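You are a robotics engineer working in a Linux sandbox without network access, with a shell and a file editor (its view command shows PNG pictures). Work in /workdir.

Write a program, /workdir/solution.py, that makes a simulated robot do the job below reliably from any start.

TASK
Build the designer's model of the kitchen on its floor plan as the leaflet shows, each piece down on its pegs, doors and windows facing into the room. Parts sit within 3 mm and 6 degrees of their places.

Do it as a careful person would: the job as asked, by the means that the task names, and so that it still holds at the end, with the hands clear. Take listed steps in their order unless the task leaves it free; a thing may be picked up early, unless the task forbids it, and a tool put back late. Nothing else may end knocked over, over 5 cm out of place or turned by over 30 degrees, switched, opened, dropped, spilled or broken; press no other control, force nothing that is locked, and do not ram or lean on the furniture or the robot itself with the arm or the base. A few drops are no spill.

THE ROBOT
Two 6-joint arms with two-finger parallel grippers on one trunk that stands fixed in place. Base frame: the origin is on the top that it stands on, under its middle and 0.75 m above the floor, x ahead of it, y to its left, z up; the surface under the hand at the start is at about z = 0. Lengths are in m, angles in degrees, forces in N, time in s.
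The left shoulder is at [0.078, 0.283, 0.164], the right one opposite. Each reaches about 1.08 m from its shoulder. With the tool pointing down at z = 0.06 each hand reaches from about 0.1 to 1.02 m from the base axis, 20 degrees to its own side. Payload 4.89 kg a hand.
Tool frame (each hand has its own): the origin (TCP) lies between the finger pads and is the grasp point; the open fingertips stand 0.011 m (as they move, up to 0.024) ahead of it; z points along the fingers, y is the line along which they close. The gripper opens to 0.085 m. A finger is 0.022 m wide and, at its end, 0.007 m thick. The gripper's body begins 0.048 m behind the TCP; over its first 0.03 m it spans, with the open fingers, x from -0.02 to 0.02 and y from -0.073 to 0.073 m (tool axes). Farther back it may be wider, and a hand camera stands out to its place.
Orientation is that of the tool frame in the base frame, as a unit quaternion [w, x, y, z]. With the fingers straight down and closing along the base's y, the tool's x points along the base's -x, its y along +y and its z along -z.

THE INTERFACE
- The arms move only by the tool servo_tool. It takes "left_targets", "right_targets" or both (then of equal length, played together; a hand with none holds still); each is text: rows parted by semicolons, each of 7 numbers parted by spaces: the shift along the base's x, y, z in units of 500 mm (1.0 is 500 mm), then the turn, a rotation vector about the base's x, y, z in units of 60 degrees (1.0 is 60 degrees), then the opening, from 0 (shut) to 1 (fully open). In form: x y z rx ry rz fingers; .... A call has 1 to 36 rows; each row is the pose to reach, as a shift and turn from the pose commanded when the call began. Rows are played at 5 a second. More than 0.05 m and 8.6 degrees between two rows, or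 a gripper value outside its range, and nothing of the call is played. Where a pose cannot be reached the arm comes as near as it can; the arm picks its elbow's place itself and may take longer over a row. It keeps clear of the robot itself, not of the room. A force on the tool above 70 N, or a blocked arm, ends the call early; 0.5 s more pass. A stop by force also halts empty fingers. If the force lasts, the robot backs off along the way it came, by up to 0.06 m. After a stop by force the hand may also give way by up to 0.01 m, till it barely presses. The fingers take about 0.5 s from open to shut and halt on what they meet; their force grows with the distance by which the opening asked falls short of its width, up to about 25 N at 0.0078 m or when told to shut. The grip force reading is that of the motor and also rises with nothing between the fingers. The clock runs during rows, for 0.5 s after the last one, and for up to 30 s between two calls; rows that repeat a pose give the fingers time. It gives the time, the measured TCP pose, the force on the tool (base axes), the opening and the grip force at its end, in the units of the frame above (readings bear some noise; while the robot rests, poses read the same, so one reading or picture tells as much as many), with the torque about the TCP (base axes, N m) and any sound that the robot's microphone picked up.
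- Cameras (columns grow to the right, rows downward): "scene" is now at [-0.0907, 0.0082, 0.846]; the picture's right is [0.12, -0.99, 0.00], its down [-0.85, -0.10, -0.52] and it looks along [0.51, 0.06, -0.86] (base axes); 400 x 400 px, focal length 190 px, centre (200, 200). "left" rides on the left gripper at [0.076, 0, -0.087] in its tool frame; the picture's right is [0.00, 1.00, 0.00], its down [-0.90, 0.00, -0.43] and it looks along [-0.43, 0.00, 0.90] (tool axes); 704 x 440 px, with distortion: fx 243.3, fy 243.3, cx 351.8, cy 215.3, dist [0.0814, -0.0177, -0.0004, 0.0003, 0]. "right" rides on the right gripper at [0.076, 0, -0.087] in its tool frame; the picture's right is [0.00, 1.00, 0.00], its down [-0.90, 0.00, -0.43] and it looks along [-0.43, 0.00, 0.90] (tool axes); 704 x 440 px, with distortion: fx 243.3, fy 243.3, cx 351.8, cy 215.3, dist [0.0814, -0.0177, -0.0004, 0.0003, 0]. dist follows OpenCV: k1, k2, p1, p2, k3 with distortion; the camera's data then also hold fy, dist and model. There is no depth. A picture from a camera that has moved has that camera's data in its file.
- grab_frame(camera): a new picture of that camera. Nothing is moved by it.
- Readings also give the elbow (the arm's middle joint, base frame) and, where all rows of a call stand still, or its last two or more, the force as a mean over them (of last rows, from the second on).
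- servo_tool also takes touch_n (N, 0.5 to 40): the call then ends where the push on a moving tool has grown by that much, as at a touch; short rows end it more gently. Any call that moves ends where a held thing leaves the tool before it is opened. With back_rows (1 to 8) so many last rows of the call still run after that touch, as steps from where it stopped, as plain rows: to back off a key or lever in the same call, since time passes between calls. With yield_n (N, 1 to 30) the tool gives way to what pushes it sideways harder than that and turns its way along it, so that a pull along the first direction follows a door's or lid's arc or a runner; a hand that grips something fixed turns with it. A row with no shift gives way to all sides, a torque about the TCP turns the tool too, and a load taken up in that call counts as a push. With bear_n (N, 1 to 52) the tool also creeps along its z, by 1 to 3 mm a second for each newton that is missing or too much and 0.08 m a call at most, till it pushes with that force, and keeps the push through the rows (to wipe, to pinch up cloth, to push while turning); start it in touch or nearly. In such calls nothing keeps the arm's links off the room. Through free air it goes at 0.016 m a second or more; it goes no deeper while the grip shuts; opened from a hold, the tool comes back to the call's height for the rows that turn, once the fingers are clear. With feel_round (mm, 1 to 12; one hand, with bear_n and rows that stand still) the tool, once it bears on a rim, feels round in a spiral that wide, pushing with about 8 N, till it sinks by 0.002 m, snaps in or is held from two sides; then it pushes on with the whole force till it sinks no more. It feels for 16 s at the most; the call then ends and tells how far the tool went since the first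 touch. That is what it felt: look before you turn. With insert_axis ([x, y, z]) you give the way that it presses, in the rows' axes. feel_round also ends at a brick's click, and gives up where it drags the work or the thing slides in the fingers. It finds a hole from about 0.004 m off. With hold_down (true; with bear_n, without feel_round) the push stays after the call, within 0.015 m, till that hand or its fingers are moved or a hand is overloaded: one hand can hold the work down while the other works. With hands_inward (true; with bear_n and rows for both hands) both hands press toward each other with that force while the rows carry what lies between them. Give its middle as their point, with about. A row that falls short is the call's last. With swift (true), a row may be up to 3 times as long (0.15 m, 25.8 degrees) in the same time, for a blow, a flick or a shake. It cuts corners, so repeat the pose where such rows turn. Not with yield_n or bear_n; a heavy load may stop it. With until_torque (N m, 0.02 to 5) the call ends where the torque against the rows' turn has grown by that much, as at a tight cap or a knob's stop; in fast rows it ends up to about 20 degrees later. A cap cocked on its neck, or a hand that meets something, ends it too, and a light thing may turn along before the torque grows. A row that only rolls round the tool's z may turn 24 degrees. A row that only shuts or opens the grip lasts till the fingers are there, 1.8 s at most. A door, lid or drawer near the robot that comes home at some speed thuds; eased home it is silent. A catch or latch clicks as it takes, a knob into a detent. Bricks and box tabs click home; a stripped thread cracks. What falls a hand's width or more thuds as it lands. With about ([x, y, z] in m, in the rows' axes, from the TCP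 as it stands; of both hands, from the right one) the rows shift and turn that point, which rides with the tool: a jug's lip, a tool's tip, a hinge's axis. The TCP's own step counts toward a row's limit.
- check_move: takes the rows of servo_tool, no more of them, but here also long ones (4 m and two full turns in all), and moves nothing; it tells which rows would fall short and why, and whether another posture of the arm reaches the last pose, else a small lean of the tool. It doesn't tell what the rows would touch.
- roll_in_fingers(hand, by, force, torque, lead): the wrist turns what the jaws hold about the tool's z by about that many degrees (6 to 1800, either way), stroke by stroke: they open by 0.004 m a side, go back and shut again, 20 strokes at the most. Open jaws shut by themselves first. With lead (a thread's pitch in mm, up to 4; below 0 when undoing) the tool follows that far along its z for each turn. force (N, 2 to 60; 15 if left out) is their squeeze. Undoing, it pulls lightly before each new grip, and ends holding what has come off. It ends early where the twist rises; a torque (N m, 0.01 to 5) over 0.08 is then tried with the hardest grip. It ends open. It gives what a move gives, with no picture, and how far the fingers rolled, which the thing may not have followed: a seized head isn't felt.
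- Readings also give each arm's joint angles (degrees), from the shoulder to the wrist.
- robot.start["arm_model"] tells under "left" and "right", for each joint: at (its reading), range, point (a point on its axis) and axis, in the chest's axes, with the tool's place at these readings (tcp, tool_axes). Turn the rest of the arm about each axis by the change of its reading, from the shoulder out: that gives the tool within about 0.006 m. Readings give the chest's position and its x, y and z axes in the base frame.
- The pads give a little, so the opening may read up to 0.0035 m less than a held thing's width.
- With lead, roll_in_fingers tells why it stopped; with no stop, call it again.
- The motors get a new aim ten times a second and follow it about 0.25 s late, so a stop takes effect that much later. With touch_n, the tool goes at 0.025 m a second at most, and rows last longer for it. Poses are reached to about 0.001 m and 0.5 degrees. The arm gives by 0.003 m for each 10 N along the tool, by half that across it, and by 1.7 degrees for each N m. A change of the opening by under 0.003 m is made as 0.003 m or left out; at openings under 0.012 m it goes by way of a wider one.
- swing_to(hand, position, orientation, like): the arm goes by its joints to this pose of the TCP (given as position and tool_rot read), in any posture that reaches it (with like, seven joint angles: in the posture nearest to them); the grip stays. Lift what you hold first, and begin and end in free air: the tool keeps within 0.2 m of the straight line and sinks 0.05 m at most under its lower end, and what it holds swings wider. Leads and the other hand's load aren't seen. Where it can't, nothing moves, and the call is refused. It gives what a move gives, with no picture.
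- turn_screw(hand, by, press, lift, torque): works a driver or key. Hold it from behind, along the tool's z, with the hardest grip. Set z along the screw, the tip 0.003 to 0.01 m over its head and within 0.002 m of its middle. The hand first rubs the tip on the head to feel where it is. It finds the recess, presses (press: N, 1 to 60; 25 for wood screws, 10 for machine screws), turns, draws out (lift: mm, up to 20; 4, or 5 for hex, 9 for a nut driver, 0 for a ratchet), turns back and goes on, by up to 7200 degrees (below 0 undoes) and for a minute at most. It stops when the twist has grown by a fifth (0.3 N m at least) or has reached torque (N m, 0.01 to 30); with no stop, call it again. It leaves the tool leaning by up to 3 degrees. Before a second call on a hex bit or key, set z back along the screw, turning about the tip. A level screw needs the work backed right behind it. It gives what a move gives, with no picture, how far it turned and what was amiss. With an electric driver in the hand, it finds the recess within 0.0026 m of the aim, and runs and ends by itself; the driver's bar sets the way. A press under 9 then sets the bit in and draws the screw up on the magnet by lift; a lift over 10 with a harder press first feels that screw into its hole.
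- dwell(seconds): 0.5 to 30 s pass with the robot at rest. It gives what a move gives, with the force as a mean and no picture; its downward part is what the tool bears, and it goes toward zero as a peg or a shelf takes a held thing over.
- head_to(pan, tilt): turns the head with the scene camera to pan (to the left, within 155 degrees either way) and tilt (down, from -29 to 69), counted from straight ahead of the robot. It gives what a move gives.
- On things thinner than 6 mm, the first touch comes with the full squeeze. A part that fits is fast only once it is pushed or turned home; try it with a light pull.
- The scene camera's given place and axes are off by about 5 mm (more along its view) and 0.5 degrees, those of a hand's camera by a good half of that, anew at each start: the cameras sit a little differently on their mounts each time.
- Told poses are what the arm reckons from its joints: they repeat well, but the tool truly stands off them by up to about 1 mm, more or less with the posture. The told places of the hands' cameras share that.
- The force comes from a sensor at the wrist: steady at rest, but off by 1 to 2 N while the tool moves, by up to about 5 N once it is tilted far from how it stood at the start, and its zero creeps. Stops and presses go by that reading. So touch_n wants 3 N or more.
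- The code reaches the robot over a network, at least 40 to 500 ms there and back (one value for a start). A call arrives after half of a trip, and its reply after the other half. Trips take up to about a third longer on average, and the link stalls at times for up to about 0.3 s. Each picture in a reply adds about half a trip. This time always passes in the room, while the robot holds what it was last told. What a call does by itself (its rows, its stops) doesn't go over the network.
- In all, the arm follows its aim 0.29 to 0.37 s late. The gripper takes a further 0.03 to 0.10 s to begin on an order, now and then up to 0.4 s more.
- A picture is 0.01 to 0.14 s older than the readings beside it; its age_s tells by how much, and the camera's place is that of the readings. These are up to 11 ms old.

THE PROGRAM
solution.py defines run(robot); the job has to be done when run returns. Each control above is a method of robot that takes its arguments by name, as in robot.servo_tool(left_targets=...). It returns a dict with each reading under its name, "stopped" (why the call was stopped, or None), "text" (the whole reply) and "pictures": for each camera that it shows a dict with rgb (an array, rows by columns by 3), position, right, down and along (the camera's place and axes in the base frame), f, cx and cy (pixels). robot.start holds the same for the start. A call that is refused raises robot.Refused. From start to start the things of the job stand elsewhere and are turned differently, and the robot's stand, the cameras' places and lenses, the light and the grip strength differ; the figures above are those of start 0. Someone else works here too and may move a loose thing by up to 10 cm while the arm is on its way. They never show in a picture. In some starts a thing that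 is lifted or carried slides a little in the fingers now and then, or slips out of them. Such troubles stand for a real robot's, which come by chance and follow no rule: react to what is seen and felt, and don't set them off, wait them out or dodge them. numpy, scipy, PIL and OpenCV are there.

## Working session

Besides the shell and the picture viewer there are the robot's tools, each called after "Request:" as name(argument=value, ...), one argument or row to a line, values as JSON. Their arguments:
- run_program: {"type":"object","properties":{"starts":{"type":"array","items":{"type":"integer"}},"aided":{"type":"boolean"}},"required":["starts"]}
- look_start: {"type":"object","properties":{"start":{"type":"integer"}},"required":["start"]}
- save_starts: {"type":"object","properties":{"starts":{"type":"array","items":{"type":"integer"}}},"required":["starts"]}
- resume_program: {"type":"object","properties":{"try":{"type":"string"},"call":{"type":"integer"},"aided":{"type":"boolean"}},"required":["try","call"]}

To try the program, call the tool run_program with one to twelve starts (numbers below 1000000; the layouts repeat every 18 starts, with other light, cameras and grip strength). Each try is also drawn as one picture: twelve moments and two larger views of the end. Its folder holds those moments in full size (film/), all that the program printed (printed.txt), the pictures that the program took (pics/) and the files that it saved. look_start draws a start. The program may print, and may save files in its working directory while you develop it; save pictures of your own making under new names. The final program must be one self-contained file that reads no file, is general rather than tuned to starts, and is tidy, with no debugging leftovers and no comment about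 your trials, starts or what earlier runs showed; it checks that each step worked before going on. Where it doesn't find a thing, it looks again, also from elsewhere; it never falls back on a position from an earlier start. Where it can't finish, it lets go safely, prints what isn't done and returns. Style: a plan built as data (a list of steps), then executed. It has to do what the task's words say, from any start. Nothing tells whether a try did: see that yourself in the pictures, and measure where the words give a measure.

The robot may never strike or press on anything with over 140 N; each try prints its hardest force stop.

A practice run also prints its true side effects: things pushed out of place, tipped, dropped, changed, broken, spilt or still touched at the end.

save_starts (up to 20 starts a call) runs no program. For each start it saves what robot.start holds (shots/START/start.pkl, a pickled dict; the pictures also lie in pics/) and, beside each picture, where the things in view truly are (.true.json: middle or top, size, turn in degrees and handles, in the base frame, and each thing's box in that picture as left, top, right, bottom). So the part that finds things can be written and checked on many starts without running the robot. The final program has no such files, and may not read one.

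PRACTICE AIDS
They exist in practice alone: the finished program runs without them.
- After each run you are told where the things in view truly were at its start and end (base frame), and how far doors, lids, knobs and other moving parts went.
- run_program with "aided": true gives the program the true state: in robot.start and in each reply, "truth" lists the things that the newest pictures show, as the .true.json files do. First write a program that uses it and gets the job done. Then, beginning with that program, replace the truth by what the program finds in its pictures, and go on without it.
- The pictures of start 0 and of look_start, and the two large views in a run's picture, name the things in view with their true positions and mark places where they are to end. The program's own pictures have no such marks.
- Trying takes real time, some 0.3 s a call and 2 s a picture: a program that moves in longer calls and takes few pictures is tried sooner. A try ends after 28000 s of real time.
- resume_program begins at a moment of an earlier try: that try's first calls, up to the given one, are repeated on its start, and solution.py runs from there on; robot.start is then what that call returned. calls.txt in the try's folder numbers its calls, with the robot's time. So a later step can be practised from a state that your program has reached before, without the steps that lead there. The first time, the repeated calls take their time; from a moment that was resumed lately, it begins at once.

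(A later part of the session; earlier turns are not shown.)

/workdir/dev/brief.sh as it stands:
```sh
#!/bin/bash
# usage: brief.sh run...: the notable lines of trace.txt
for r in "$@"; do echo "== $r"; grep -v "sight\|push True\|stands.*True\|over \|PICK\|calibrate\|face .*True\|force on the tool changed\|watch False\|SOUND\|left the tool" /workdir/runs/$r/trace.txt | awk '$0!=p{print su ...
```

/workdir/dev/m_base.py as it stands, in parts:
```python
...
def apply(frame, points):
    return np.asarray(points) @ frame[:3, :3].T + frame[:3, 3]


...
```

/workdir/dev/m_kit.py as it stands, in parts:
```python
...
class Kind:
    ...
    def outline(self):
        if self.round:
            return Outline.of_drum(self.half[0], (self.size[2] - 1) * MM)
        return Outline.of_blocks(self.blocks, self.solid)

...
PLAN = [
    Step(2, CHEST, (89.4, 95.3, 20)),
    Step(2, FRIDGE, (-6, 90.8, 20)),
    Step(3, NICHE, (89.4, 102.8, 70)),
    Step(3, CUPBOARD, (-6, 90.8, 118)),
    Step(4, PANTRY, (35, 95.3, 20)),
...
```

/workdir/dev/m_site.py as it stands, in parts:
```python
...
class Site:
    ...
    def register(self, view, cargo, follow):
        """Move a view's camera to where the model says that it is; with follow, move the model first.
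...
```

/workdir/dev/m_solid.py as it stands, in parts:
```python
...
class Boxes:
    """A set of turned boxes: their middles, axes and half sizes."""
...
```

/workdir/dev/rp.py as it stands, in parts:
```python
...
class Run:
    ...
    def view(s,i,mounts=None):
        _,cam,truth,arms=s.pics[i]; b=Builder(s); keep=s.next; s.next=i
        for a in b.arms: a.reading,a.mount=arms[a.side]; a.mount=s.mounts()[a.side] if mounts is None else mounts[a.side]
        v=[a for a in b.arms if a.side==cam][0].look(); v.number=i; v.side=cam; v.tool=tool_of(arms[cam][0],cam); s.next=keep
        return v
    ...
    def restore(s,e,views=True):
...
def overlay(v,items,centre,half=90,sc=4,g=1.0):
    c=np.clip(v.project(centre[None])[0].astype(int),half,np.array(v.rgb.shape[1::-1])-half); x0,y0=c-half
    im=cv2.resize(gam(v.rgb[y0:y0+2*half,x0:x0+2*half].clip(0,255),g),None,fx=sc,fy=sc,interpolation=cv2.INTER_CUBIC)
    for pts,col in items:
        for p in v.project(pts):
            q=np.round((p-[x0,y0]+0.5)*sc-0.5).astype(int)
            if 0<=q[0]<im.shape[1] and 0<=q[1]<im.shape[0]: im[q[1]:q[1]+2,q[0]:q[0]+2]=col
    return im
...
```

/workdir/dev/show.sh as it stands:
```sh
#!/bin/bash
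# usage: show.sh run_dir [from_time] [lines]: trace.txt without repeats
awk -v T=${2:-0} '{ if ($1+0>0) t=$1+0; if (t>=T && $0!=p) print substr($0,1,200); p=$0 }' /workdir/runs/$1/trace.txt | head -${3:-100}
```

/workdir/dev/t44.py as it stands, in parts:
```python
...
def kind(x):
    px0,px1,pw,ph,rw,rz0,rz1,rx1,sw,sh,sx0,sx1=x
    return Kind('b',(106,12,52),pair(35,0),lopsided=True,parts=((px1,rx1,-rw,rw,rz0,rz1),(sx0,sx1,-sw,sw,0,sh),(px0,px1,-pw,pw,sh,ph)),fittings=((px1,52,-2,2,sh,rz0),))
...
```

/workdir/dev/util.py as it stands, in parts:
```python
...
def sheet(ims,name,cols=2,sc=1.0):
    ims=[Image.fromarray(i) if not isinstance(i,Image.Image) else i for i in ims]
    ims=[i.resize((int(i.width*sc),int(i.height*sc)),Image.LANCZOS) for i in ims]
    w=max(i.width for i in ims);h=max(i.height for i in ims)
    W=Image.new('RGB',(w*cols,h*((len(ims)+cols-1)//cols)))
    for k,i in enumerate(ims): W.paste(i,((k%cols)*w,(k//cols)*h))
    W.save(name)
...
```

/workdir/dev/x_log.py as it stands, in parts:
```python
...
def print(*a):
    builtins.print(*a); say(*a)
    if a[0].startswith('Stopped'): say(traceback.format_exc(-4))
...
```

```bash
cd /workdir; mkdir -p dev/old/v037; cp dev/m_*.py dev/old/v037/; N=22 dev/brief.sh 037_start108 037_start120; dev/show.sh 037_start109 330 14 | cut -c1-170
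```

```text
== 037_start108
  135 survey [0.346,0.044] -89.4 missing [] []
  738   set down [0.3,-0.32,0.0]
  780 examine crown molding True 0.86 -> 0.86 [0.3,-0.32,0.01] true-est None
  917   push False [-0.2,0.5,-0.1] 0.8 [-0.7,0.1,3.2] 1.3 [-1.7,0.5,5.4] 2.0
 1108   push False [0.1,0.6,0.4] 0.3 [0.3,1.2,3.7] 0.9
 1207 Trouble: the island top isn't where it was.
 1234 examine island top False 0.93 -> 0.24 [0.19,0.34,0.0] true-est None
 1248 detect [-0.03,0.41,0.12,0.56] missing [] [('hutch', 81, '[0.29,0.524,0.078]', '[0.0,0.0,1.0]'), ('islan', 85, '[0.151,0.283,0.005]', '
 1290 examine island top True 0.85 -> 0.91 [0.15,0.28,0.0] true-est None
 1321   set down [0.28,0.3,0.0]
 1356 examine island top True 0.90 -> 0.89 [0.27,0.3,0.0] true-est None
 1564   push False [0.1,-0.4,0.0] 0.2 [0.1,0.0,-0.3] 0.1 [0.2,-0.1,-0.6] 0.4 [0.5,0.2,0.5] 0.1 [0.1,0.1,-0.1] 0.3 [0.6,-0.1,0.0] 0.2
 1584   push False [-0.8,-1.7,4.2] 2.7
 1593   push False [-3.2,-1.6,6.4] 2.8
 1652   stands pedal bin False 0.39/0.38/101 [0.1,-0.1,-0.2][0.1,0.2,-0.0] looks 3 true None
 1652 The pedal bin isn't down on its pegs.
 1669 detect [0.19,0.63,-0.03,0.41] missing ['pedal bin'] [('micro', 84, '[0.21,-0.347,0.009]', '[0.0,0.0,1.0]'), ('hutch', 81, '[0.29,0.524
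 1701 examine pedal bin False 0.60 -> 0.47 [0.39,0.19,0.04] true-est None
 1717 examine pedal bin False 0.58 -> 0.48 [0.39,0.17,0.03] true-est None
 1742 detect [0.19,0.63,-0.03,0.41] missing ['pedal bin'] [('micro', 84, '[0.21,-0.347,0.009]', '[0.0,0.0,1.0]'), ('hutch', 81, '[0.29,0.524
 1792 examine pedal bin False 0.63 -> 0.44 [0.29,0.16,0.03] true-est None
 1813 examine pedal bin False 0.56 -> 0.34 [0.4,0.19,0.03] true-est None
== 037_start120
  140 survey [0.346,0.054] -88.4 missing ['balustrade'] []
  190 examine balustrade False 0.56 -> 0.52 [0.52,-0.23,0.03] true-est None
  381   push False [0.2,0.4,0.0] 0.4 [0.1,-0.2,2.4] 1.2 [-0.3,-0.7,5.1] 2.2
 1057 detect [-0.2,0.8,-0.66,0.66] missing ['balustrade'] [('pedal', 89, '[0.264,-0.224,0.011]', '[0.0,0.0,1.0]'), ('sink ', 87, '[0.395,0.3
 1114 examine balustrade False 0.59 -> 0.52 [0.52,-0.24,0.03] true-est None
 1154 detect [-0.25,0.19,0.31,0.75] missing ['balustrade'] [('pedal', 89, '[0.264,-0.224,0.011]', '[0.0,0.0,1.0]'), ('sink ', 87, '[0.395,0.
 1217 examine balustrade False 0.62 -> 0.48 [0.1,0.71,0.05] true-est None
 1217 examine balustrade False 0.58 -> 0.30 [0.03,0.67,0.05] true-est None
 1289 detect [-0.25,0.19,0.31,0.75] missing ['balustrade'] [('pedal', 89, '[0.264,-0.224,0.011]', '[0.0,0.0,1.0]'), ('sink ', 87, '[0.395,0.
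 1339 examine balustrade False 0.62 -> 0.38 [0.15,0.72,0.03] true-est None
 1366 examine balustrade False 0.57 -> 0.37 [0.14,0.69,0.02] true-est None
 1384 detect [0.07,0.51,0.35,0.79] missing ['balustrade'] [('pedal', 89, '[0.264,-0.224,0.011]', '[0.0,0.0,1.0]'), ('sink ', 87, '[0.395,0.3
 1420 detect [0.07,0.51,0.35,0.79] missing ['balustrade'] [('pedal', 89, '[0.264,-0.224,0.011]', '[0.0,0.0,1.0]'), ('sink ', 87, '[0.395,0.3
 1457 detect [0.03,0.47,-0.49,-0.05] missing ['balustrade'] [('pedal', 90, '[0.264,-0.224,0.011]', '[0.0,0.0,1.0]'), ('sink ', 87, '[0.395,0
 1486 detect [0.03,0.47,-0.49,-0.05] missing ['balustrade'] [('pedal', 90, '[0.264,-0.224,0.011]', '[0.0,0.0,1.0]'), ('sink ', 87, '[0.395,0
 1513 detect [0.23,0.67,0.07,0.51] missing ['balustrade'] [('pedal', 90, '[0.264,-0.224,0.011]', '[0.0,0.0,1.0]'), ('sink ', 85, '[0.395,0.3
 1551 examine balustrade False 0.59 -> 0.50 [0.42,0.2,0.03] true-est None
 1577 detect [0.23,0.67,0.07,0.51] missing ['balustrade'] [('pedal', 90, '[0.264,-0.224,0.011]', '[0.0,0.0,1.0]'), ('sink ', 84, '[0.395,0.3
 1652 detect [-0.25,0.19,0.07,0.51] missing ['balustrade'] [('pedal', 90, '[0.264,-0.224,0.011]', '[0.0,0.0,1.0]'), ('sink ', 84, '[0.395,0.
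 1705 detect [-0.25,0.19,0.07,0.51] missing ['balustrade'] [('pedal', 90, '[0.264,-0.224,0.011]', '[0.0,0.0,1.0]'), ('sink ', 84, '[0.395,0.
 1743 detect [-0.09,0.35,0.35,0.79] missing ['balustrade'] [('pedal', 90, '[0.264,-0.224,0.011]', '[0.0,0.0,1.0]'), ('sink ', 84, '[0.395,0.
 1796 detect [-0.09,0.35,0.35,0.79] missing ['balustrade'] [('pedal', 90, '[0.264,-0.224,0.011]', '[0.0,0.0,1.0]'), ('sink ', 84, '[0.395,0.
  330   stands fridge True 0.97/0.97/92 [-0.5,-0.2,-0.9][-0.1,-0.2,0.2] looks 0 true None
  344 face beadboard niche True looks 1
  344 PICK beadboard niche right [0.35,-0.2,0.01] w18 o34 contact [-0.0,0.0,14.0] lean 0 merit 1.00
  358   over 0.83 true-est None
  379   sight* 0.94 0.88 0.86/0.84/120 at [-0.0,-0.6,28.1][-0.1,-0.1,0.2] slid [-0.3,0.3,0.4][-0.0,-0.1,0.2] sd0.3 true None
  384   sight* 0.94 0.88 0.90/0.89/120 at [-0.1,-0.4,8.3][-0.0,-0.1,0.1] slid [0.0,0.0,-0.0][-0.1,-0.2,0.1] sd0.3 true None
  392   push True [0.0,-0.2,0.0] 0.3 [0.7,-0.1,0.4] 0.2 [0.3,-0.1,0.4] 0.1 [-0.3,-0.6,3.0] 1.2
  392   sight* 0.93 0.87 0.97/0.97/92 at [0.2,0.3,-0.2][-0.0,-0.0,0.1] slid [-0.2,-0.0,-0.2][-0.1,-0.1,0.1] sd0.3 true None
  396   stands beadboard niche True 1.00/1.00/68 [0.4,0.1,-0.2][0.0,0.1,0.1] looks 0 true None
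  413 face fridge cupboard True looks 1
  413 PICK fridge cupboard left [0.66,0.4,0.02] w50 o66 contact [0.0,-0.0,17.0] lean 0 merit 1.00
  426   over 0.90 true-est None
  454   sight* 0.93 0.85 0.37/0.41/99 SLID 0.56/0.53/88 at [-0.2,-3.1,32.9][-6.4,-0.3,0.4] slid [-0.0,-0.4,9.2][-6.7,-0.1,0.1] sd0.4 true None
  460 STOPPED stopped in row 3 (left hand): the force on the tool changed by as much as was asked; the commanded pose now lies on the 
```

```bash
cd /workdir; cat dev/m_view.py
```

```text
# ----------------------------------------------------------------------------
# Pictures, and fitting the edges of a known shape to them
# ----------------------------------------------------------------------------

def nudged(frame, values):
    """A pose moved along and turned about its own axes: three shifts, three turns."""
    return frame @ pose(values[:3], turn(values[3:6]))


class View:
    """A picture with its camera's pose, and what of it the robot itself covers."""

    def __init__(self, picture, mount=np.zeros(6), covers=()):
        self.rgb = picture["rgb"].astype(np.float32)
        self.focal = np.array([picture["f"], picture.get("fy", picture["f"])])
        self.centre = np.array([picture["cx"], picture["cy"]])
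        self.lens = np.asarray(picture.get("dist", np.zeros(5)), float)
        axes = np.column_stack([picture["right"], picture["down"], picture["along"]])
        self.told = pose(picture["position"], Rotation.from_matrix(axes).as_matrix())
        self.camera = nudged(self.told, mount)
        self.free = self.uncovered(covers)

    @property
    def eye(self):
        return self.camera[:3, 3]

    def uncovered(self, covers, coarse=4):
        rows, columns = self.rgb.shape[:2]
        grid = np.mgrid[:rows:coarse, :columns:coarse][::-1].transpose(1, 2, 0) + (coarse - 1) / 2
        matrix = np.array([[self.focal[0], 0, self.centre[0]], [0, self.focal[1], self.centre[1]], Z])
        flat = cv2.undistortPoints(grid.reshape(-1, 1, 2), matrix, self.lens).reshape(-1, 2)
        far = apply(self.camera, unit(np.column_stack([flat, np.ones(len(flat))])))
        covered = np.zeros(len(far), bool)
        for solid in covers:
            covered |= solid.hide(self.eye, far)
        covered = ndimage.binary_dilation(covered.reshape(grid.shape[:2]))
        free = ~np.kron(covered, np.ones((coarse, coarse), bool))[:rows, :columns]
        free[:3] = free[-3:] = free[:, :3] = free[:, -3:] = False
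        return free

    def pixels(self, points):
        """Where points of the camera's own frame show; off the picture if they don't."""
        depth = points[..., 2]
        x, y = (points[..., i] / np.maximum(depth, 1e-6) for i in (0, 1))
        square = x * x + y * y
        shown = (depth > 0.01) & (square < 3.0)
        square = np.minimum(square, 3.0)
        k1, k2, p1, p2, k3 = self.lens
        bulge = 1 + square * (k1 + square * (k2 + square * k3))
        bent = np.stack([x * bulge + 2 * p1 * x * y + p2 * (square + 2 * x * x),
                         y * bulge + 2 * p2 * x * y + p1 * (square + 2 * y * y)], axis=-1)
        return np.where(shown[..., None], bent * self.focal + self.centre, -50.0)

    def project(self, points):
        return self.pixels(apply(inv(self.camera), points))

    def shows(self, pixels):
        rows, columns = self.free.shape
        return self.free[np.clip(pixels[..., 1] + 0.5, 0, rows - 1).astype(int),
                         np.clip(pixels[..., 0] + 0.5, 0, columns - 1).astype(int)]

    def colours(self, pixels, how=cv2.INTER_CUBIC):
        maps = pixels.reshape(-1, pixels.shape[-2], 2).astype(np.float32)
        found = cv2.remap(self.rgb, maps, None, how, borderMode=cv2.BORDER_REPLICATE)
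        return found.reshape(*pixels.shape[:-1], 3)

    def find_edges(self, pixels, normals, radius, rising):
        """Along each normal: the offset of the best edge within the radius, its strength and its log contrast."""
        steps = np.arange(-radius - 3, radius + 3.01, 0.5)
        lines = pixels[:, None] + steps[:, None] * normals[:, None]
        sideways = (normals[:, ::-1] * [1, -1])[:, None]
        profile = sum(self.colours(lines + shift * sideways) for shift in (-1, 0, 1)) / 3
        slope = 2 * ndimage.gaussian_filter1d(profile, 1.3, axis=1, order=1)
        strength = np.where(rising[:, None], np.maximum(slope @ [0.2, 0.3, 0.5], 0), np.sqrt((slope ** 2).mean(2)))
        before, here, after = strength[:, 5:-7], strength[:, 6:-6], strength[:, 7:-5]
        offsets = steps[6:-6]
        peak = (here >= before) & (here > after)
        merit = peak * np.sqrt(here) * np.exp(-(offsets / radius) ** 2)
        best = np.arange(len(pixels)), merit.argmax(1)
        bend = np.minimum(before[best] - 2 * here[best] + after[best], -1e-6)
        fine = 0.25 * (before[best] - after[best]) / bend
        level = np.log(np.maximum(profile.mean(2), 3))
        contrast = np.clip(level[best[0], best[1] + 11] - level[best[0], best[1] + 1], -1.3, 1.3)
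        return offsets[best[1]] + np.clip(fine, -0.25, 0.25), here[best] * peak[best], contrast


# Sorts of edges: a body's; the rim of a bright, flat area; an inked line round such an area.  The last
# two run counter-clockwise.  In a blurred picture an inked line shows some pixels to its bright side,
# and any other edge some to its dark side for each unit of log contrast.
BODY, RIM, INK = range(3)
FAINT_EDGE, BLUR_SHIFTS, BLUR_DOUBTS = 2.0, np.array([0.6, 0.3]), (0.3, 0.15)


@dataclass
class Outline:
    """Sample points on a shape's edges, with each edge's direction and sort, and the shape's solid."""
    points: np.ndarray
    ways: np.ndarray
    sorts: np.ndarray
    solid: Boxes = field(default_factory=Boxes)

    @classmethod
    def of(cls, edges, step, sort):
        points, ways = [], []
        for start, end in np.asarray(edges, float):
            length = np.linalg.norm(end - start)
            inset = min(1.5 * MM, 0.3 * length) * unit(end - start)
            samples = spaced(start + inset, end - inset, min(step, max(length / 6, 2 * MM)))
            points += list(samples)
            ways += [unit(end - start)] * len(samples)
        return cls(np.reshape(points, (-1, 3)), np.reshape(ways, (-1, 3)), np.full(len(points), sort))

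    @classmethod
    def of_blocks(cls, blocks, solid):
        """The outer edges of blocks that may adjoin each other."""
        edges = [(corners[i], corners[i | bit]) for corners in blocks.corners()
                 for bit in (4, 2, 1) for i in range(8) if not i & bit]
        whole = cls.of(edges, 3 * MM, BODY)
        first, second = np.roll(whole.ways, 1, axis=1), np.roll(whole.ways, 2, axis=1)
        filled = sum((solid.distances(whole.points + 0.6 * MM * (a * first + b * second)) == 0).any(0)
                     for a in (-1, 1) for b in (-1, 1))
        return cls(whole.points[filled == 1], whole.ways[filled == 1], whole.sorts[filled == 1], solid)

    @classmethod
    def of_drum(cls, radius, height):
        """The two rims of an upright cylinder."""
        spokes = np.array([turn(angle * Z) @ X for angle in range(0, 360, 12)])
        core = Boxes([height / 2 * Z] * 6, [turn(angle * Z) for angle in range(0, 90, 15)],
                     [(0.7 * radius, 0.7 * radius, height / 2)] * 6)
        return cls(np.vstack([radius * spokes, radius * spokes + height * Z]), np.tile(np.cross(Z, spokes), (2, 1)),
                   np.full(2 * len(spokes), BODY), core)

    def __add__(self, other):
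        return Outline(np.vstack([self.points, other.points]), np.vstack([self.ways, other.ways]),
                       np.r_[self.sorts, other.sorts], self.solid + other.solid)

    def at(self, frame):
        return Outline(apply(frame, self.points), self.ways @ frame[:3, :3].T, self.sorts, self.solid.at(frame))

    def only(self, chosen):
        return Outline(self.points[chosen], self.ways[chosen], self.sorts[chosen], self.solid)

    def seen(self, view, frame, others):
        """The samples that a view shows of the shape at a pose."""
        points = apply(frame, self.points)
        index = np.flatnonzero(view.shows(view.project(points)))
        blockers = self.solid.grown(-0.15 * MM).at(frame) + others
        return index[~blockers.hide(view.eye, points[index])]

    def crowded(self, view, frame, index):
        """Which of some samples lie on inner edges, too near the shape's border to show apart from it."""
        eye = apply(inv(frame), view.eye)
        rays = unit(self.points[index] - eye)
        pixel = unit(np.cross(rays, self.ways[index])) / view.focal[0]
        near, far = (self.solid.hide(eye, eye + rays + count * pixel) & self.solid.hide(eye, eye + rays - count * pixel)
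                     for count in (0.05, 3.5))
        return near & ~far


@dataclass
class Match:
    """What one view says about an outline: for each sample, where the edge was found."""
    view: View
    index: np.ndarray
    normals: np.ndarray
    found: np.ndarray
    strength: np.ndarray
    blur: np.ndarray         # how each of the two blur shifts bears on each sample
    misses: np.ndarray = None

    @property
    def hits(self):
        return (self.strength > FAINT_EDGE) & (np.abs(self.misses) < 1.0)


def match_edges(outline, view, frame, others, radius, shift):
    index = outline.seen(view, frame, others)
    points = apply(frame, outline.points[index])
    pixels = view.project(points)
    tangents = view.project(points + MM * outline.ways[index] @ frame[:3, :3].T) - pixels
    scale = MM * view.focal[0] / np.linalg.norm(points - view.eye, axis=1)
    keep = np.linalg.norm(tangents, axis=1) > 0.3 * scale
    if (outline.sorts == BODY).all():
        keep &= ~outline.crowded(view, frame, index)
    index, pixels, normals = index[keep], pixels[keep] + shift, unit(tangents[keep])[:, ::-1] * [1, -1]
    if len(index) < 3:
        return None
    offsets, strength, contrast = view.find_edges(pixels, normals, radius, outline.sorts[index] != BODY)
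    inked = outline.sorts[index] == INK
    return Match(view, index, normals, pixels + offsets[:, None] * normals, strength,
                 np.column_stack([inked, -contrast * ~inked]))


def fit_outline(outline, views, frame_for, doubts, radii, others=Boxes(), slack=1e-3):
    """Adjust values, which start at zero, till the outline lies on the pictures' edges.

    frame_for(values, view) is the shape's pose as that view sees it; doubts tell how far each value may
    well be off, and slack how many pixels each picture may be; radii are the search widths, in pixels,
    of the successive rounds.  Returns the values, their covariance and the last round's matches.
    """
    count, steps = len(doubts), np.diag(doubts) * 1e-3
    doubts = np.r_[doubts, BLUR_DOUBTS, np.full(2 * len(views), slack)]
    values, stiffness, matches = np.zeros(len(doubts)), np.diag(doubts ** -2), []

    def misses_at(trial):
        return np.concatenate([((m.view.project(apply(frame_for(trial, m.view), outline.points[m.index])) - m.found)
                                * m.normals).sum(1) + m.blur @ BLUR_SHIFTS for m in matches])

    for radius in radii:
        matches = [match_edges(outline, view, frame_for(values[:count], view), others, radius, shift)
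                   for view, shift in zip(views, values[count + 2:].reshape(-1, 2))]
        matches = [m for m in matches if m]
        if not matches:
            break
        misses = misses_at(values[:count])
        plain = np.vstack([np.hstack([m.blur] + [m.normals * (view is m.view) for view in views]) for m in matches])
        slopes = np.column_stack([(misses_at(values[:count] + step) - misses) / step.sum() for step in steps] + [plain])
        misses += plain @ values[count:]
        trust = np.clip((np.concatenate([m.strength for m in matches]) - FAINT_EDGE) / 6, 0, 1)
        change = np.zeros(len(doubts))
        for softness in np.array([0.5, 0.3, 0.2, 0.15, 0.15]) * radius + 0.15:
            weights = trust / (1 + ((misses + slopes @ change) / softness) ** 2) ** 2
            stiffness = slopes.T @ (weights[:, None] * slopes) + np.diag(doubts ** -2)
            change = -np.linalg.solve(stiffness, slopes.T @ (weights * misses) + values / doubts ** 2)
        values = values + change
        ends = np.cumsum([len(m.index) for m in matches])[:-1]
        for m, part in zip(matches, np.split(misses + slopes @ change, ends)):
            m.misses = part
    return values[:count], np.linalg.inv(stiffness)[:count, :count], matches


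def share_hit(matches):
    """The share of the expected edge points that were found in place."""
    return np.concatenate([m.hits for m in matches]).mean() if matches else 0.0


@dataclass
class Fit:
    """A fitted pose, with the covariance of its six values."""
    pose: np.ndarray
    covariance: np.ndarray
    index: np.ndarray        # the outline's samples that should show,
    hits: np.ndarray         # whether each was found in place,
    axes: np.ndarray         # and along which of the shape's axes its edge runs

    @property
    def count(self):
        return len(self.hits)

    @property
    def share(self):
        return self.hits.sum() / max(self.count, 1)

    @property
    def even_share(self):
        """The share, with the short edges counting about as much as the long ones."""
        weights = 1 / (np.bincount(self.axes)[self.axes] + 10)
        return weights @ self.hits / max(weights.sum(), 1e-6)

    @property
    def merit(self):
        """The even share, taken with doubt where few points show."""
        return self.even_share * self.count / (self.count + 12)


def fit_pose(outline, views, guess, doubts, radii, others=Boxes(), about=(0, 0, 0), slack=1e-3):
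    """Fit a shape's whole pose; the doubts are along and about its own axes, at a point of it."""
    def frame_for(values, _=None):
        return nudged(guess @ pose(about), values) @ pose(np.negative(about))

    values, covariance, matches = fit_outline(outline, views, frame_for, doubts, radii, others, slack)
    index = np.array([k for m in matches for k in m.index], int)
    return Fit(frame_for(values), covariance, index, np.array([hit for m in matches for hit in m.hits], bool),
               np.abs(outline.ways[index]).argmax(1))


def slid(frame, values):
    """A pose shifted on the table and turned about the vertical."""
    return pose(frame[:3, 3] + [values[0], values[1], 0], turn(values[2] * Z) @ frame[:3, :3])


CELL = 2 * MM


def grid_over(x0, x1, y0, y1):
    """Points of a level plane: x runs with the columns and y with the rows."""
    return np.dstack(np.meshgrid(np.arange(x0, x1, CELL), np.arange(y0, y1, CELL))).astype(np.float32)


def edge_field(views, height, grid):
    """Edges at a height on which the views agree, as complex numbers at twice their normal's angle."""
    points = np.dstack([grid, np.full(grid.shape[:2], height, np.float32)])
    total, weight = np.zeros(grid.shape[:2], np.complex64), np.full(grid.shape[:2], 0.5, np.float32)
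    for view in views:
        coarse = view.project(points[::4, ::4]).astype(np.float32)
        near = (np.linalg.norm(points[::4, ::4] - view.eye, axis=2) < 0.55) & view.shows(coarse)
        if not near.any():
            continue
        part = tuple(slice(4 * span.start, 4 * span.stop) for span in ndimage.find_objects(near.astype(int))[0])
        pixels = view.project(points[part])
        level = cv2.GaussianBlur(np.log(view.colours(pixels, cv2.INTER_LINEAR) + 12), (0, 0), 0.6)
        slope = cv2.Sobel(level, -1, 1, 0, scale=1 / 8) + 1j * cv2.Sobel(level, -1, 0, 1, scale=1 / 8)
        square = (slope ** 2).sum(2) / 3
        shown = cv2.erode(view.shows(pixels).astype(np.uint8), np.ones((5, 5)))
        total[part] += shown * square / (cv2.dilate(np.abs(square), np.ones((3, 3))) + 0.04 ** 2)
        weight[part] += shown
    return total / weight


class Turned:
    """An edge field laid anew along a yaw, for scoring rectangles that are turned that way."""

    def __init__(self, edges, grid, yaw):
        rows, columns = edges.shape
        self.yaw, axes = yaw, turn(yaw * Z)[:2, :2]
        corners = np.array([(0, 0), (columns, 0), (0, rows), (columns, rows)]) @ axes
        first, size = corners.min(0), np.ptp(corners, axis=0).astype(int) + 1
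        self.frame = flat_pose(*(grid[0, 0] + CELL * axes @ first), 0, yaw)
        across = (edges * np.exp(-2j * np.radians(yaw))).real.astype(np.float32)
        self.across = cv2.warpAffine(across, np.column_stack([axes, axes @ first]), tuple(size),
                                     flags=cv2.INTER_LINEAR | cv2.WARP_INVERSE_MAP)

    def sides(self, x0, x1, y0, y1):
        """For each cell as the origin: how well each side of a rectangle, in mm, lies on an edge."""
        x0, x1, y0, y1 = np.multiply((x0, x1, y0, y1), MM / CELL)
        along_y = cv2.blur(self.across, (1, int(y1 - y0 - 1) | 1))
        along_x = cv2.blur(-self.across, (int(x1 - x0 - 1) | 1, 1))
        x, y = (x0 + x1) / 2, (y0 + y1) / 2
        return [cv2.warpAffine(image, np.array([(1, 0, -dx), (0, 1, -dy)]), image.shape[::-1])
                for image, dx, dy in ((along_y, x0, y), (along_y, x1, y), (along_x, x, y0), (along_x, x, y1))]

    def place(self, row, column):
        return self.frame @ pose((column * CELL, row * CELL, 0))
```

```bash
cd /workdir; cat dev/m_detect.py dev/m_face.py dev/t75.py; dev/show.sh 037_start109 455 8 | cut -c1-170; dev/show.sh 037_start108 1520 24 | cut -c1-170
```

```text
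# ----------------------------------------------------------------------------
# Finding the pieces
# ----------------------------------------------------------------------------

SURE_SHARE, LEAST_SHARE, FAINT_SHARE = 0.78, 0.68, 0.55
RACK_TOP, SLACK = 8 * MM, 0.5


@dataclass(eq=False)
class Piece:
    kind: Kind
    pose: np.ndarray
    share: float = 0.0       # how much of its outline the pictures bore out
    sure: bool = False       # whether it is known to be there
    level: bool = True       # whether it rests flat on the table or on its strip
    tumbled: bool = False    # whether it may have any side up
    faced: bool = False      # whether its pose is known to be the right one of those that look alike

    @property
    def solid(self):
        return self.kind.solid.at(self.pose)

    @property
    def middle(self):
        return apply(self.pose, self.kind.middle)

    @property
    def up(self):
        """The axis of its own that points most nearly up."""
        axis = np.abs(self.pose[2, :3]).argmax()
        return np.sign(self.pose[2, axis]) * np.eye(3)[axis]

    @property
    def attitude(self):
        """Its axes if it rested flat, with that side up."""
        return turn(180 * X if self.up[2] < 0 else 90 * np.cross(self.up, Z))

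    @property
    def rack(self):
        """The peg strip that it stands on, if any."""
        if not self.kind.racked or self.tumbled or self.pose[2, 3] < RACK_TOP / 2:
            return Boxes()
        x, y = (127, 26) if self.kind.size[0] > self.kind.size[1] else (26, 127)
        return Boxes.spanning((-x, x, -y, y, -RACK_TOP / MM, PEG)).at(self.pose)

    def overlaps(self, solid):
        return self.kind.blocks.at(self.pose).gap(solid) < -2.5 * MM

    def fits_among(self, pieces):
        return not any(self.overlaps(other.solid) or self.overlaps(other.rack.widened(-8 * MM)) for other in pieces)


def solid_of(pieces):
    return sum((piece.solid for piece in pieces), Boxes())


def distinct(places, gap, count):
    """The first few of some poses that lie more than a gap apart."""
    kept = []
    for place in places:
        if len(kept) < count and all(np.linalg.norm(place[:3, 3] - other[:3, 3]) > gap for other in kept):
            kept.append(place)
    return kept


def spot_tops(views, grid, height, width, depth, count):
    """Likely poses of a level rectangle of a size in mm at a height."""
    edges, found = edge_field(views, height, grid), []
    for yaw in np.arange(0, 180, 2 if max(width, depth) > 100 else 4):
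        laid = Turned(edges, grid, yaw)
        sides = laid.sides(-width / 2, width / 2, -depth / 2, depth / 2)
        scores = sum(sides) / 8 + functools.reduce(np.minimum, sides) / 2
        rows, columns = np.nonzero((scores > 0.08) & (scores == cv2.dilate(scores, np.ones((5, 5)))))
        for k in np.argsort(-scores[rows, columns])[:count]:
            found.append((scores[rows[k], columns[k]], laid.place(rows[k], columns[k])))
    return distinct((place for _, place in sorted(found, key=lambda item: -item[0])), 8 * MM, count)


def guesses(kind, views, grid, level, attitude=np.eye(3), count=30):
    """Where a piece of a kind may be, resting in an attitude on a level."""
    width, depth, height = np.abs(attitude @ kind.size)
    resting = pose((level + height * MM / 2) * Z, attitude) @ pose(-kind.middle)
    return [place @ resting for place in spot_tops(views, grid, level + height * MM, width, depth, count)]


def with_variants(pieces):
    """The pieces and, of those that aren't plain blocks, the lookalikes."""
    return [replace(piece, pose=frame) for piece in pieces
            for frame in (lookalikes(piece) if piece.kind.parts else [piece.pose])]


def span_round(point, reach):
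    return np.repeat(point[:2], 2) + [-reach, reach, -reach, reach]


def nearest_views(views, point, count):
    showing = [view for view in views if view.shows(view.project(point[None]))[0]]
    return sorted(showing, key=lambda view: np.linalg.norm(view.eye - point))[:count]


def is_speckled(piece, views, others):
    face, spreads = Face(piece.kind, Z * np.sign(piece.pose[2, 2] + 0.5)), []
    for view in nearest_views(views, piece.middle, 3):
        colours, shown, _ = face.picture(piece.pose, view, others)
        if shown.mean() > 0.3:
            spreads.append(np.median(np.abs(band_passed(colours.mean(2), shown))[shown]))
    return bool(spreads) and np.median(spreads) > 0.018


def settle(piece):
    """Lay a piece flat on the table if it seems to be very nearly so."""
    up, height = piece.pose[:3, :3] @ piece.up, abs(piece.up @ piece.kind.half)
    if up[2] > np.cos(np.radians(3)) and abs(piece.middle[2] - height) < 2.5 * MM:
        axes = turn(np.degrees(np.cross(up, Z))) @ piece.pose[:3, :3]
        piece.pose, piece.level = pose((*piece.middle[:2], height), axes) @ pose(-piece.kind.middle), True


def fit_loose(piece, views, others):
    """Move a piece to where the views show it, and rate the fit."""
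    kind, upright = piece.kind, np.abs(piece.up)
    free = np.r_[1 - upright, upright] + 1e-3 if piece.level else 1
    fit = fit_pose(kind.outline, nearest_views(views, piece.middle, 7), piece.pose,
                   np.repeat([3 * MM, 4], 3) * free, (5, 3, 2, 1.5)[piece.level:], others, kind.middle, SLACK)
    piece.pose, piece.share = fit.pose, fit.merit
    if kind.speckled is not None and not piece.sure and is_speckled(piece, views, others) != kind.speckled:
        piece.share /= 2
    if not piece.level:
        settle(piece)


def choose_pieces(candidates, wanted, views, known, may_be):
    """The candidates that fit best and don't overlap, one for each wanted kind; and the rest, the best first."""
    chosen = []
    for _ in range(3):
        for piece in candidates:
            fit_loose(piece, views, known + solid_of(other for other in chosen if not piece.overlaps(other.solid)))
        candidates = [piece for piece in candidates if piece.share > 0.4 and may_be(piece)]
        candidates.sort(key=lambda piece: -piece.share)
        chosen, open_kinds = [], list(wanted)
        for piece in candidates:
            if piece.share > LEAST_SHARE and piece.kind in open_kinds and piece.fits_among(chosen):
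                chosen.append(piece)
                open_kinds.remove(piece.kind)
    return chosen, [piece for piece in candidates if piece not in chosen]


def has_moved(piece, view, others):
    """Whether a view shows that a piece isn't in its place, or shows it clearly better somewhere near."""
    def glance(frame, radii):
        return fit_pose(piece.kind.outline, [view], frame, (2 * MM, 2 * MM, MM, 0.2, 0.2, 2), radii, others,
                        piece.kind.middle)

    here = glance(piece.pose, (3, 2, 1.5))
    if here.count < 20 or here.even_share > SURE_SHARE:
        return False
    places = guesses(piece.kind, [view], grid_over(*span_round(piece.middle, 0.18)), piece.pose[2, 3], count=12)
    places = [place for place in places if piece.up[2] > 0 and not Piece(piece.kind, place).overlaps(others)]
    rivals = [glance(place, (4, 2.5, 1.5)) for place in places[:6]]
    return here.even_share < 0.4 or any(rival.merit > here.even_share + 0.1 for rival in rivals
                                        if np.linalg.norm(rival.pose[:2, 3] - here.pose[:2, 3]) > 4 * MM)


# ----------------------------------------------------------------------------
# Telling a piece's sides apart by its doors, pegs and holes
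# ----------------------------------------------------------------------------

FACE_CELL = 0.5 * MM
DARK, TAN = np.array([-1.0, 0, 0]), np.array([1.0, 0, -1])


def band_passed(image, shown):
    """What is left of a face's picture without its shading."""
    weight = shown.astype(np.float32)
    for _ in range(2):
        blurred, total = (cv2.GaussianBlur(layer.astype(np.float32), (0, 0), 6) for layer in (image * weight, weight))
        image = (image - blurred / np.maximum(total, 1e-3)) * weight
    return image


class Face:
    """One side of a kind of piece, with marks (x, y, width, height in mm about its middle) of a tint."""

    def __init__(self, kind, normal, marks=(), tint=DARK, lift=0.0):
        self.normal, self.tint = np.asarray(normal, float), tint
        up = Y if self.normal[2] else Z
        right = np.cross(up, self.normal)
        xs, ys = (np.arange(MM - abs(way @ kind.half), abs(way @ kind.half) - MM, FACE_CELL) for way in (right, up))
        self.middle = kind.middle + self.normal * (kind.half + lift)
        self.points = self.middle + xs[:, None] * right + ys[:, None, None] * up
        self.inset = np.minimum(abs(right @ kind.half) - np.abs(xs), abs(up @ kind.half) - np.abs(ys)[:, None])
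        self.pattern = np.zeros(self.inset.shape, np.float32)
        for x, y, width, height in np.multiply(marks, MM):
            cover_x, cover_y = (np.clip((size / 2 - np.abs(cells - at)) / FACE_CELL + 0.5, 0, min(1, size / FACE_CELL))
                                for cells, at, size in ((xs, x, width), (ys, y, height)))
            self.pattern = np.maximum(self.pattern, np.outer(cover_y, cover_x))

    def picture(self, frame, view, others):
        """The face as a view shows it, in log colours; which cells show; the cells to a pixel along each axis."""
        points = apply(frame, self.points)
        pixels = view.project(points)
        facing = unit(view.eye - points) @ frame[:3, :3] @ self.normal
        coarse = points[::4, ::4]
        hidden = others.grown(2.5 * MM).hide(view.eye, coarse.reshape(-1, 3)).reshape(coarse.shape[:2])
        shown = view.shows(pixels) & (facing > 0.15) & ~np.kron(hidden, np.ones((4, 4), bool))[:len(points), :points.shape[1]]
        if not shown.any():
            return np.zeros(points.shape), shown, None
        steps = np.stack([np.median(np.gradient(pixels, axis=axis)[shown], axis=0) for axis in (0, 1)], axis=1)
        grain = np.linalg.norm(np.linalg.pinv(steps), axis=1)
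        shown &= self.inset > FACE_CELL * 1.5 * grain.max()
        return np.log(np.maximum(view.colours(pixels), 0) + 20), shown, grain

    def evidence(self, frame, view, others):
        """Above zero if the view shows the marks on the face, below if it shows that they aren't there."""
        colours, shown, grain = self.picture(frame, view, others)
        if shown.sum() < 100:
            return 0.0
        seen = band_passed(ndimage.gaussian_filter(colours @ self.tint, 0.5 * grain), shown)
        expected = band_passed(ndimage.gaussian_filter(self.pattern, grain), shown)
        near = shown & ndimage.maximum_filter(np.abs(expected) > 0.3 * np.abs(expected).max(), 13)
        expected = (expected * near).astype(np.float32)
        agreement = cv2.matchTemplate(np.pad(seen, 3).astype(np.float32), expected, cv2.TM_CCORR).max()
        likeness = agreement / (np.linalg.norm(expected) * np.linalg.norm(seen[near]) + 1e-6)
        clearness = np.clip(np.linalg.norm(expected) / np.sqrt(grain.prod()) - 0.2, 0, 1.5)
        return (likeness - 0.47) * clearness * min(1, near.sum() / grain.prod() / 150)


@functools.lru_cache(maxsize=None)
def marked_faces(kind):
    """A kind's underside with its holes, its top if it has pegs, and its front if it has one."""
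    faces = [Face(kind, -Z, [(-x, y, 4.5, 4.5) for x, y in kind.holes])]
    if kind.pegs:
        faces.append(Face(kind, Z, [(x, y, 4, 4) for x, y in kind.pegs], TAN, PEG * MM / 2))
    if kind.front:
        faces.append(Face(kind, kind.front, [(x, y - kind.size[2] / 2, *size) for x, y, *size in kind.marks]))
    return faces


def lookalikes(piece):
    """The poses that a piece may have, given only the room that it takes."""
    kind = piece.kind
    turns = [np.eye(3)] if len(kind.free_turns) > 1 else [np.eye(3), turn(180 * Z)]
    if piece.tumbled:
        turns += [turn(180 * X) @ first for first in turns]
    return [piece.pose @ pose(kind.middle, axes) @ pose(-kind.middle) for axes in turns]


def telling_faces(piece):
    return marked_faces(piece.kind)[0 if piece.tumbled else -1:]


def face_piece(piece, views, others):
    """Give a piece the likeliest of its lookalike poses, and note whether the views leave a doubt."""
    kind, poses = piece.kind, lookalikes(piece)
    scores = np.zeros(len(poses))
    for view in nearest_views(views, piece.middle, 8) if len(poses) > 1 else ():
        fits = [fit_pose(kind.outline, [view], frame, (MM, MM, MM, 0.1, 0.1, 0.5), (2, 1.5), others) for frame in poses]
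        if max(fit.share for fit in fits) > FAINT_SHARE:
            scores += [sum(face.evidence(fit.pose, view, others) for face in telling_faces(piece))
                       + 2 * fit.share * (kind.lopsided and bool(kind.parts)) for fit in fits]
    piece.pose = poses[scores.argmax()]
    piece.faced = len(poses) == 1 or np.diff(np.sort(scores))[-1] > 0.4
from rp import *
R=Run(sys.argv[1]); ims=[]
for i in map(int,sys.argv[2:]):
    v=R.view(i); im=gam(v.rgb.clip(0,255),1.0).copy()
    cv2.putText(im,str(i),(5,20),0,0.7,(255,255,0),2); ims.append(im)
sheet(ims,'/workdir/o.png',2,1.0)
  460 STOPPED stopped in row 3 (left hand): the force on the tool changed by as much as was asked; the commanded pose now lies on the 
  462 Trouble: the left arm fell short.
  467 Trouble: there is no place to put the fridge cupboard.
  467 Stopped: the troubles can't be mended.
  467 Traceback (most recent call last):
  File "solution.py", line 2550, in run
    builder.carry_out(PLAN)
    ~~~~~~~~~~~~~~~~~^^^^^^
 1522   over 0.87 true-est None
 1549   sight* 0.86 0.91 0.97/0.93/29 at [1.3,0.8,24.1][-0.5,0.3,-0.1] slid [0.2,-0.2,0.3][0.4,-0.0,0.0] sd0.6 true None
 1552   sight* 0.84 0.93 0.60/0.60/10 SLID 0.80/0.81/15 at [-0.5,-0.6,1.8][-0.0,-0.3,0.1] slid [0.1,-0.4,-6.1][0.5,-0.0,0.0] sd0.8 true None
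 1564   push False [0.1,-0.4,0.0] 0.2 [0.1,0.0,-0.3] 0.1 [0.2,-0.1,-0.6] 0.4 [0.5,0.2,0.5] 0.1 [0.1,0.1,-0.1] 0.3 [0.6,-0.1,0.0] 0.2
 1566   sight* 0.81 0.90 0.50/0.51/22 SLID 1.00/1.00/14 at [0.1,-0.2,15.2][-0.2,0.1,0.1] slid [-0.0,-0.5,0.3][0.7,-0.0,-0.0] sd0.8 true None
 1576   push True [-1.0,0.3,0.2] 0.6 [-0.5,0.4,0.0] 0.4 [-0.6,0.4,0.3] 0.5 [-0.8,-0.5,2.4] 1.9
 1576   sight* 0.80 0.92 0.00/0.00/0 SLID 0.57/0.58/14 at [0.1,7.9,2.1][0.8,-0.2,0.1] slid [-0.0,-8.1,1.6][0.3,-0.0,-0.0] sd1.0 true None
 1579   sight* 0.84 0.91 0.59/0.64/32 at [0.0,7.2,10.4][0.6,-0.2,0.1] slid [-0.1,-7.6,1.4][0.3,-0.0,-0.0] sd1.0 true None
 1584   push False [-0.8,-1.7,4.2] 2.7
 1585   sight* 0.84 0.90 0.53/0.53/34 SLID 0.76/0.80/25 at [1.3,1.2,10.8][7.0,0.2,0.0] slid [-0.0,-7.1,2.7][-6.6,-0.0,-0.0] sd0.9 true None
 1593   push False [-3.2,-1.6,6.4] 2.8
 1594   sight* 0.84 0.93 0.50/0.47/30 SLID 0.61/0.62/44 at [-0.7,7.8,8.1][2.2,-0.1,-0.0] slid [0.1,-13.9,2.8][-9.1,0.0,0.0] sd1.2 true None
 1604   push True [-0.1,0.2,0.3] 0.3 [-0.3,0.6,0.1] 0.1 [-0.5,0.3,0.3] 0.5 [-1.2,-1.7,6.1] 2.8
 1604   sight* 0.89 0.91 0.59/0.59/44 at [-0.3,1.9,1.4][0.3,0.2,-0.0] slid [0.0,-14.1,2.7][-9.0,0.0,-0.0] sd0.8 true None
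 1652   stands pedal bin False 0.39/0.38/101 [0.1,-0.1,-0.2][0.1,0.2,-0.0] looks 3 true None
 1652 The pedal bin isn't down on its pegs.
 1669 detect [0.19,0.63,-0.03,0.41] missing ['pedal bin'] [('micro', 84, '[0.21,-0.347,0.009]', '[0.0,0.0,1.0]'), ('hutch', 81, '[0.29,0.524,0.078]', '[0.0,0.0,1.0]'), ('
 1701 examine pedal bin False 0.60 -> 0.47 [0.39,0.19,0.04] true-est None
 1717 examine pedal bin False 0.58 -> 0.48 [0.39,0.17,0.03] true-est None
 1742 detect [0.19,0.63,-0.03,0.41] missing ['pedal bin'] [('micro', 84, '[0.21,-0.347,0.009]', '[0.0,0.0,1.0]'), ('hutch', 81, '[0.29,0.524,0.078]', '[0.0,0.0,1.0]'), ('
 1792 examine pedal bin False 0.63 -> 0.44 [0.29,0.16,0.03] true-est None
 1813 examine pedal bin False 0.56 -> 0.34 [0.4,0.19,0.03] true-est None
 1838 examine pedal bin False 0.55 -> 0.51 [0.37,0.09,0.03] true-est None
 1838 detect [-0.2,0.8,-0.66,0.66] missing ['pedal bin'] [('micro', 84, '[0.21,-0.347,0.009]', '[0.0,0.0,1.0]'), ('hutch', 81, '[0.29,0.524,0.078]', '[0.0,0.0,1.0]'), ('p
```

```bash
cd /workdir; export OMP_NUM_THREADS=1 OPENBLAS_NUM_THREADS=1; cat > dev/w2.py <<'E'
"""w2.py RUN t0 t1 step_index [half] : crops round the step's place in the pictures between t0 and t1, with and without outline"""
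from rp import *
R=Run(sys.argv[1]); t0,t1=map(float,sys.argv[2:4]); st=PLAN[int(sys.argv[4])]; half=int(sys.argv[5]) if len(sys.argv)>5 else 45
ev=[e for e in R.log if e[0]!='pic']
p0=min(ev,key=lambda e:abs(e[1]['t']-t0))[1]['pic']; e1=min(ev,key=lambda e:abs(e[1]['t']-t1)); p1=e1[1]['pic']
b=R.restore(e1,False); ims=[]
for i in range(p0,p1):
    v=R.view(i)
    try: b.site.register(v,Boxes(),False)
    except Trouble: pass
    P=b.site.floor@st.pose
    im=overlay(v,[(apply(P,st.kind.outline.points[::3]),(255,0,0))],apply(P,st.kind.middle),half,int(180/half)); cv2.putText(im,str(i),(5,20),0,0.7,(255,255,0),2); ims.append(im)
sheet(ims,'/workdir/o.png',4,1.0); print(p0,p1)
E
python dev/w2.py 037_start108 1549 1579 14
```

```text
184 192
```

View /workdir/o.png

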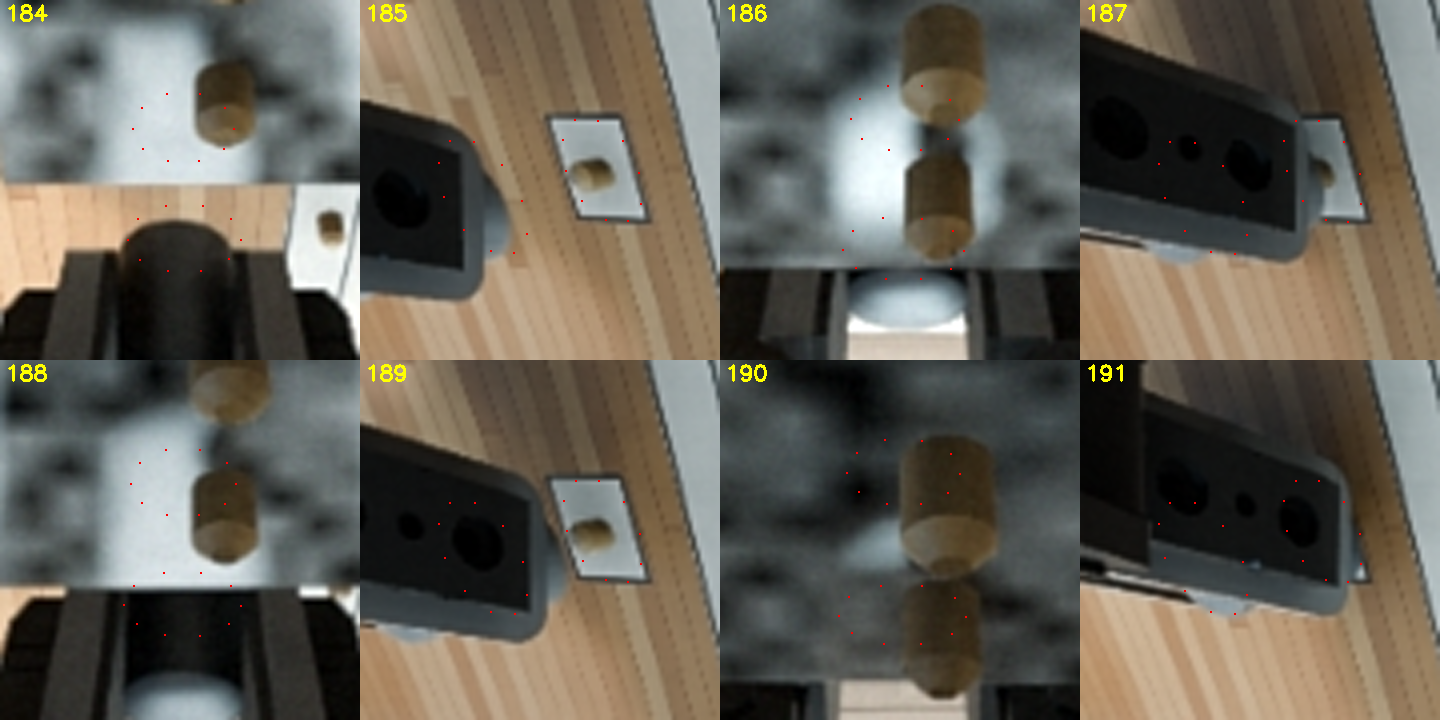

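```bash
cd /workdir; export OMP_NUM_THREADS=1 OPENBLAS_NUM_THREADS=1; python dev/w2.py 037_start108 1604 1701 14
```

```text
198 208
```

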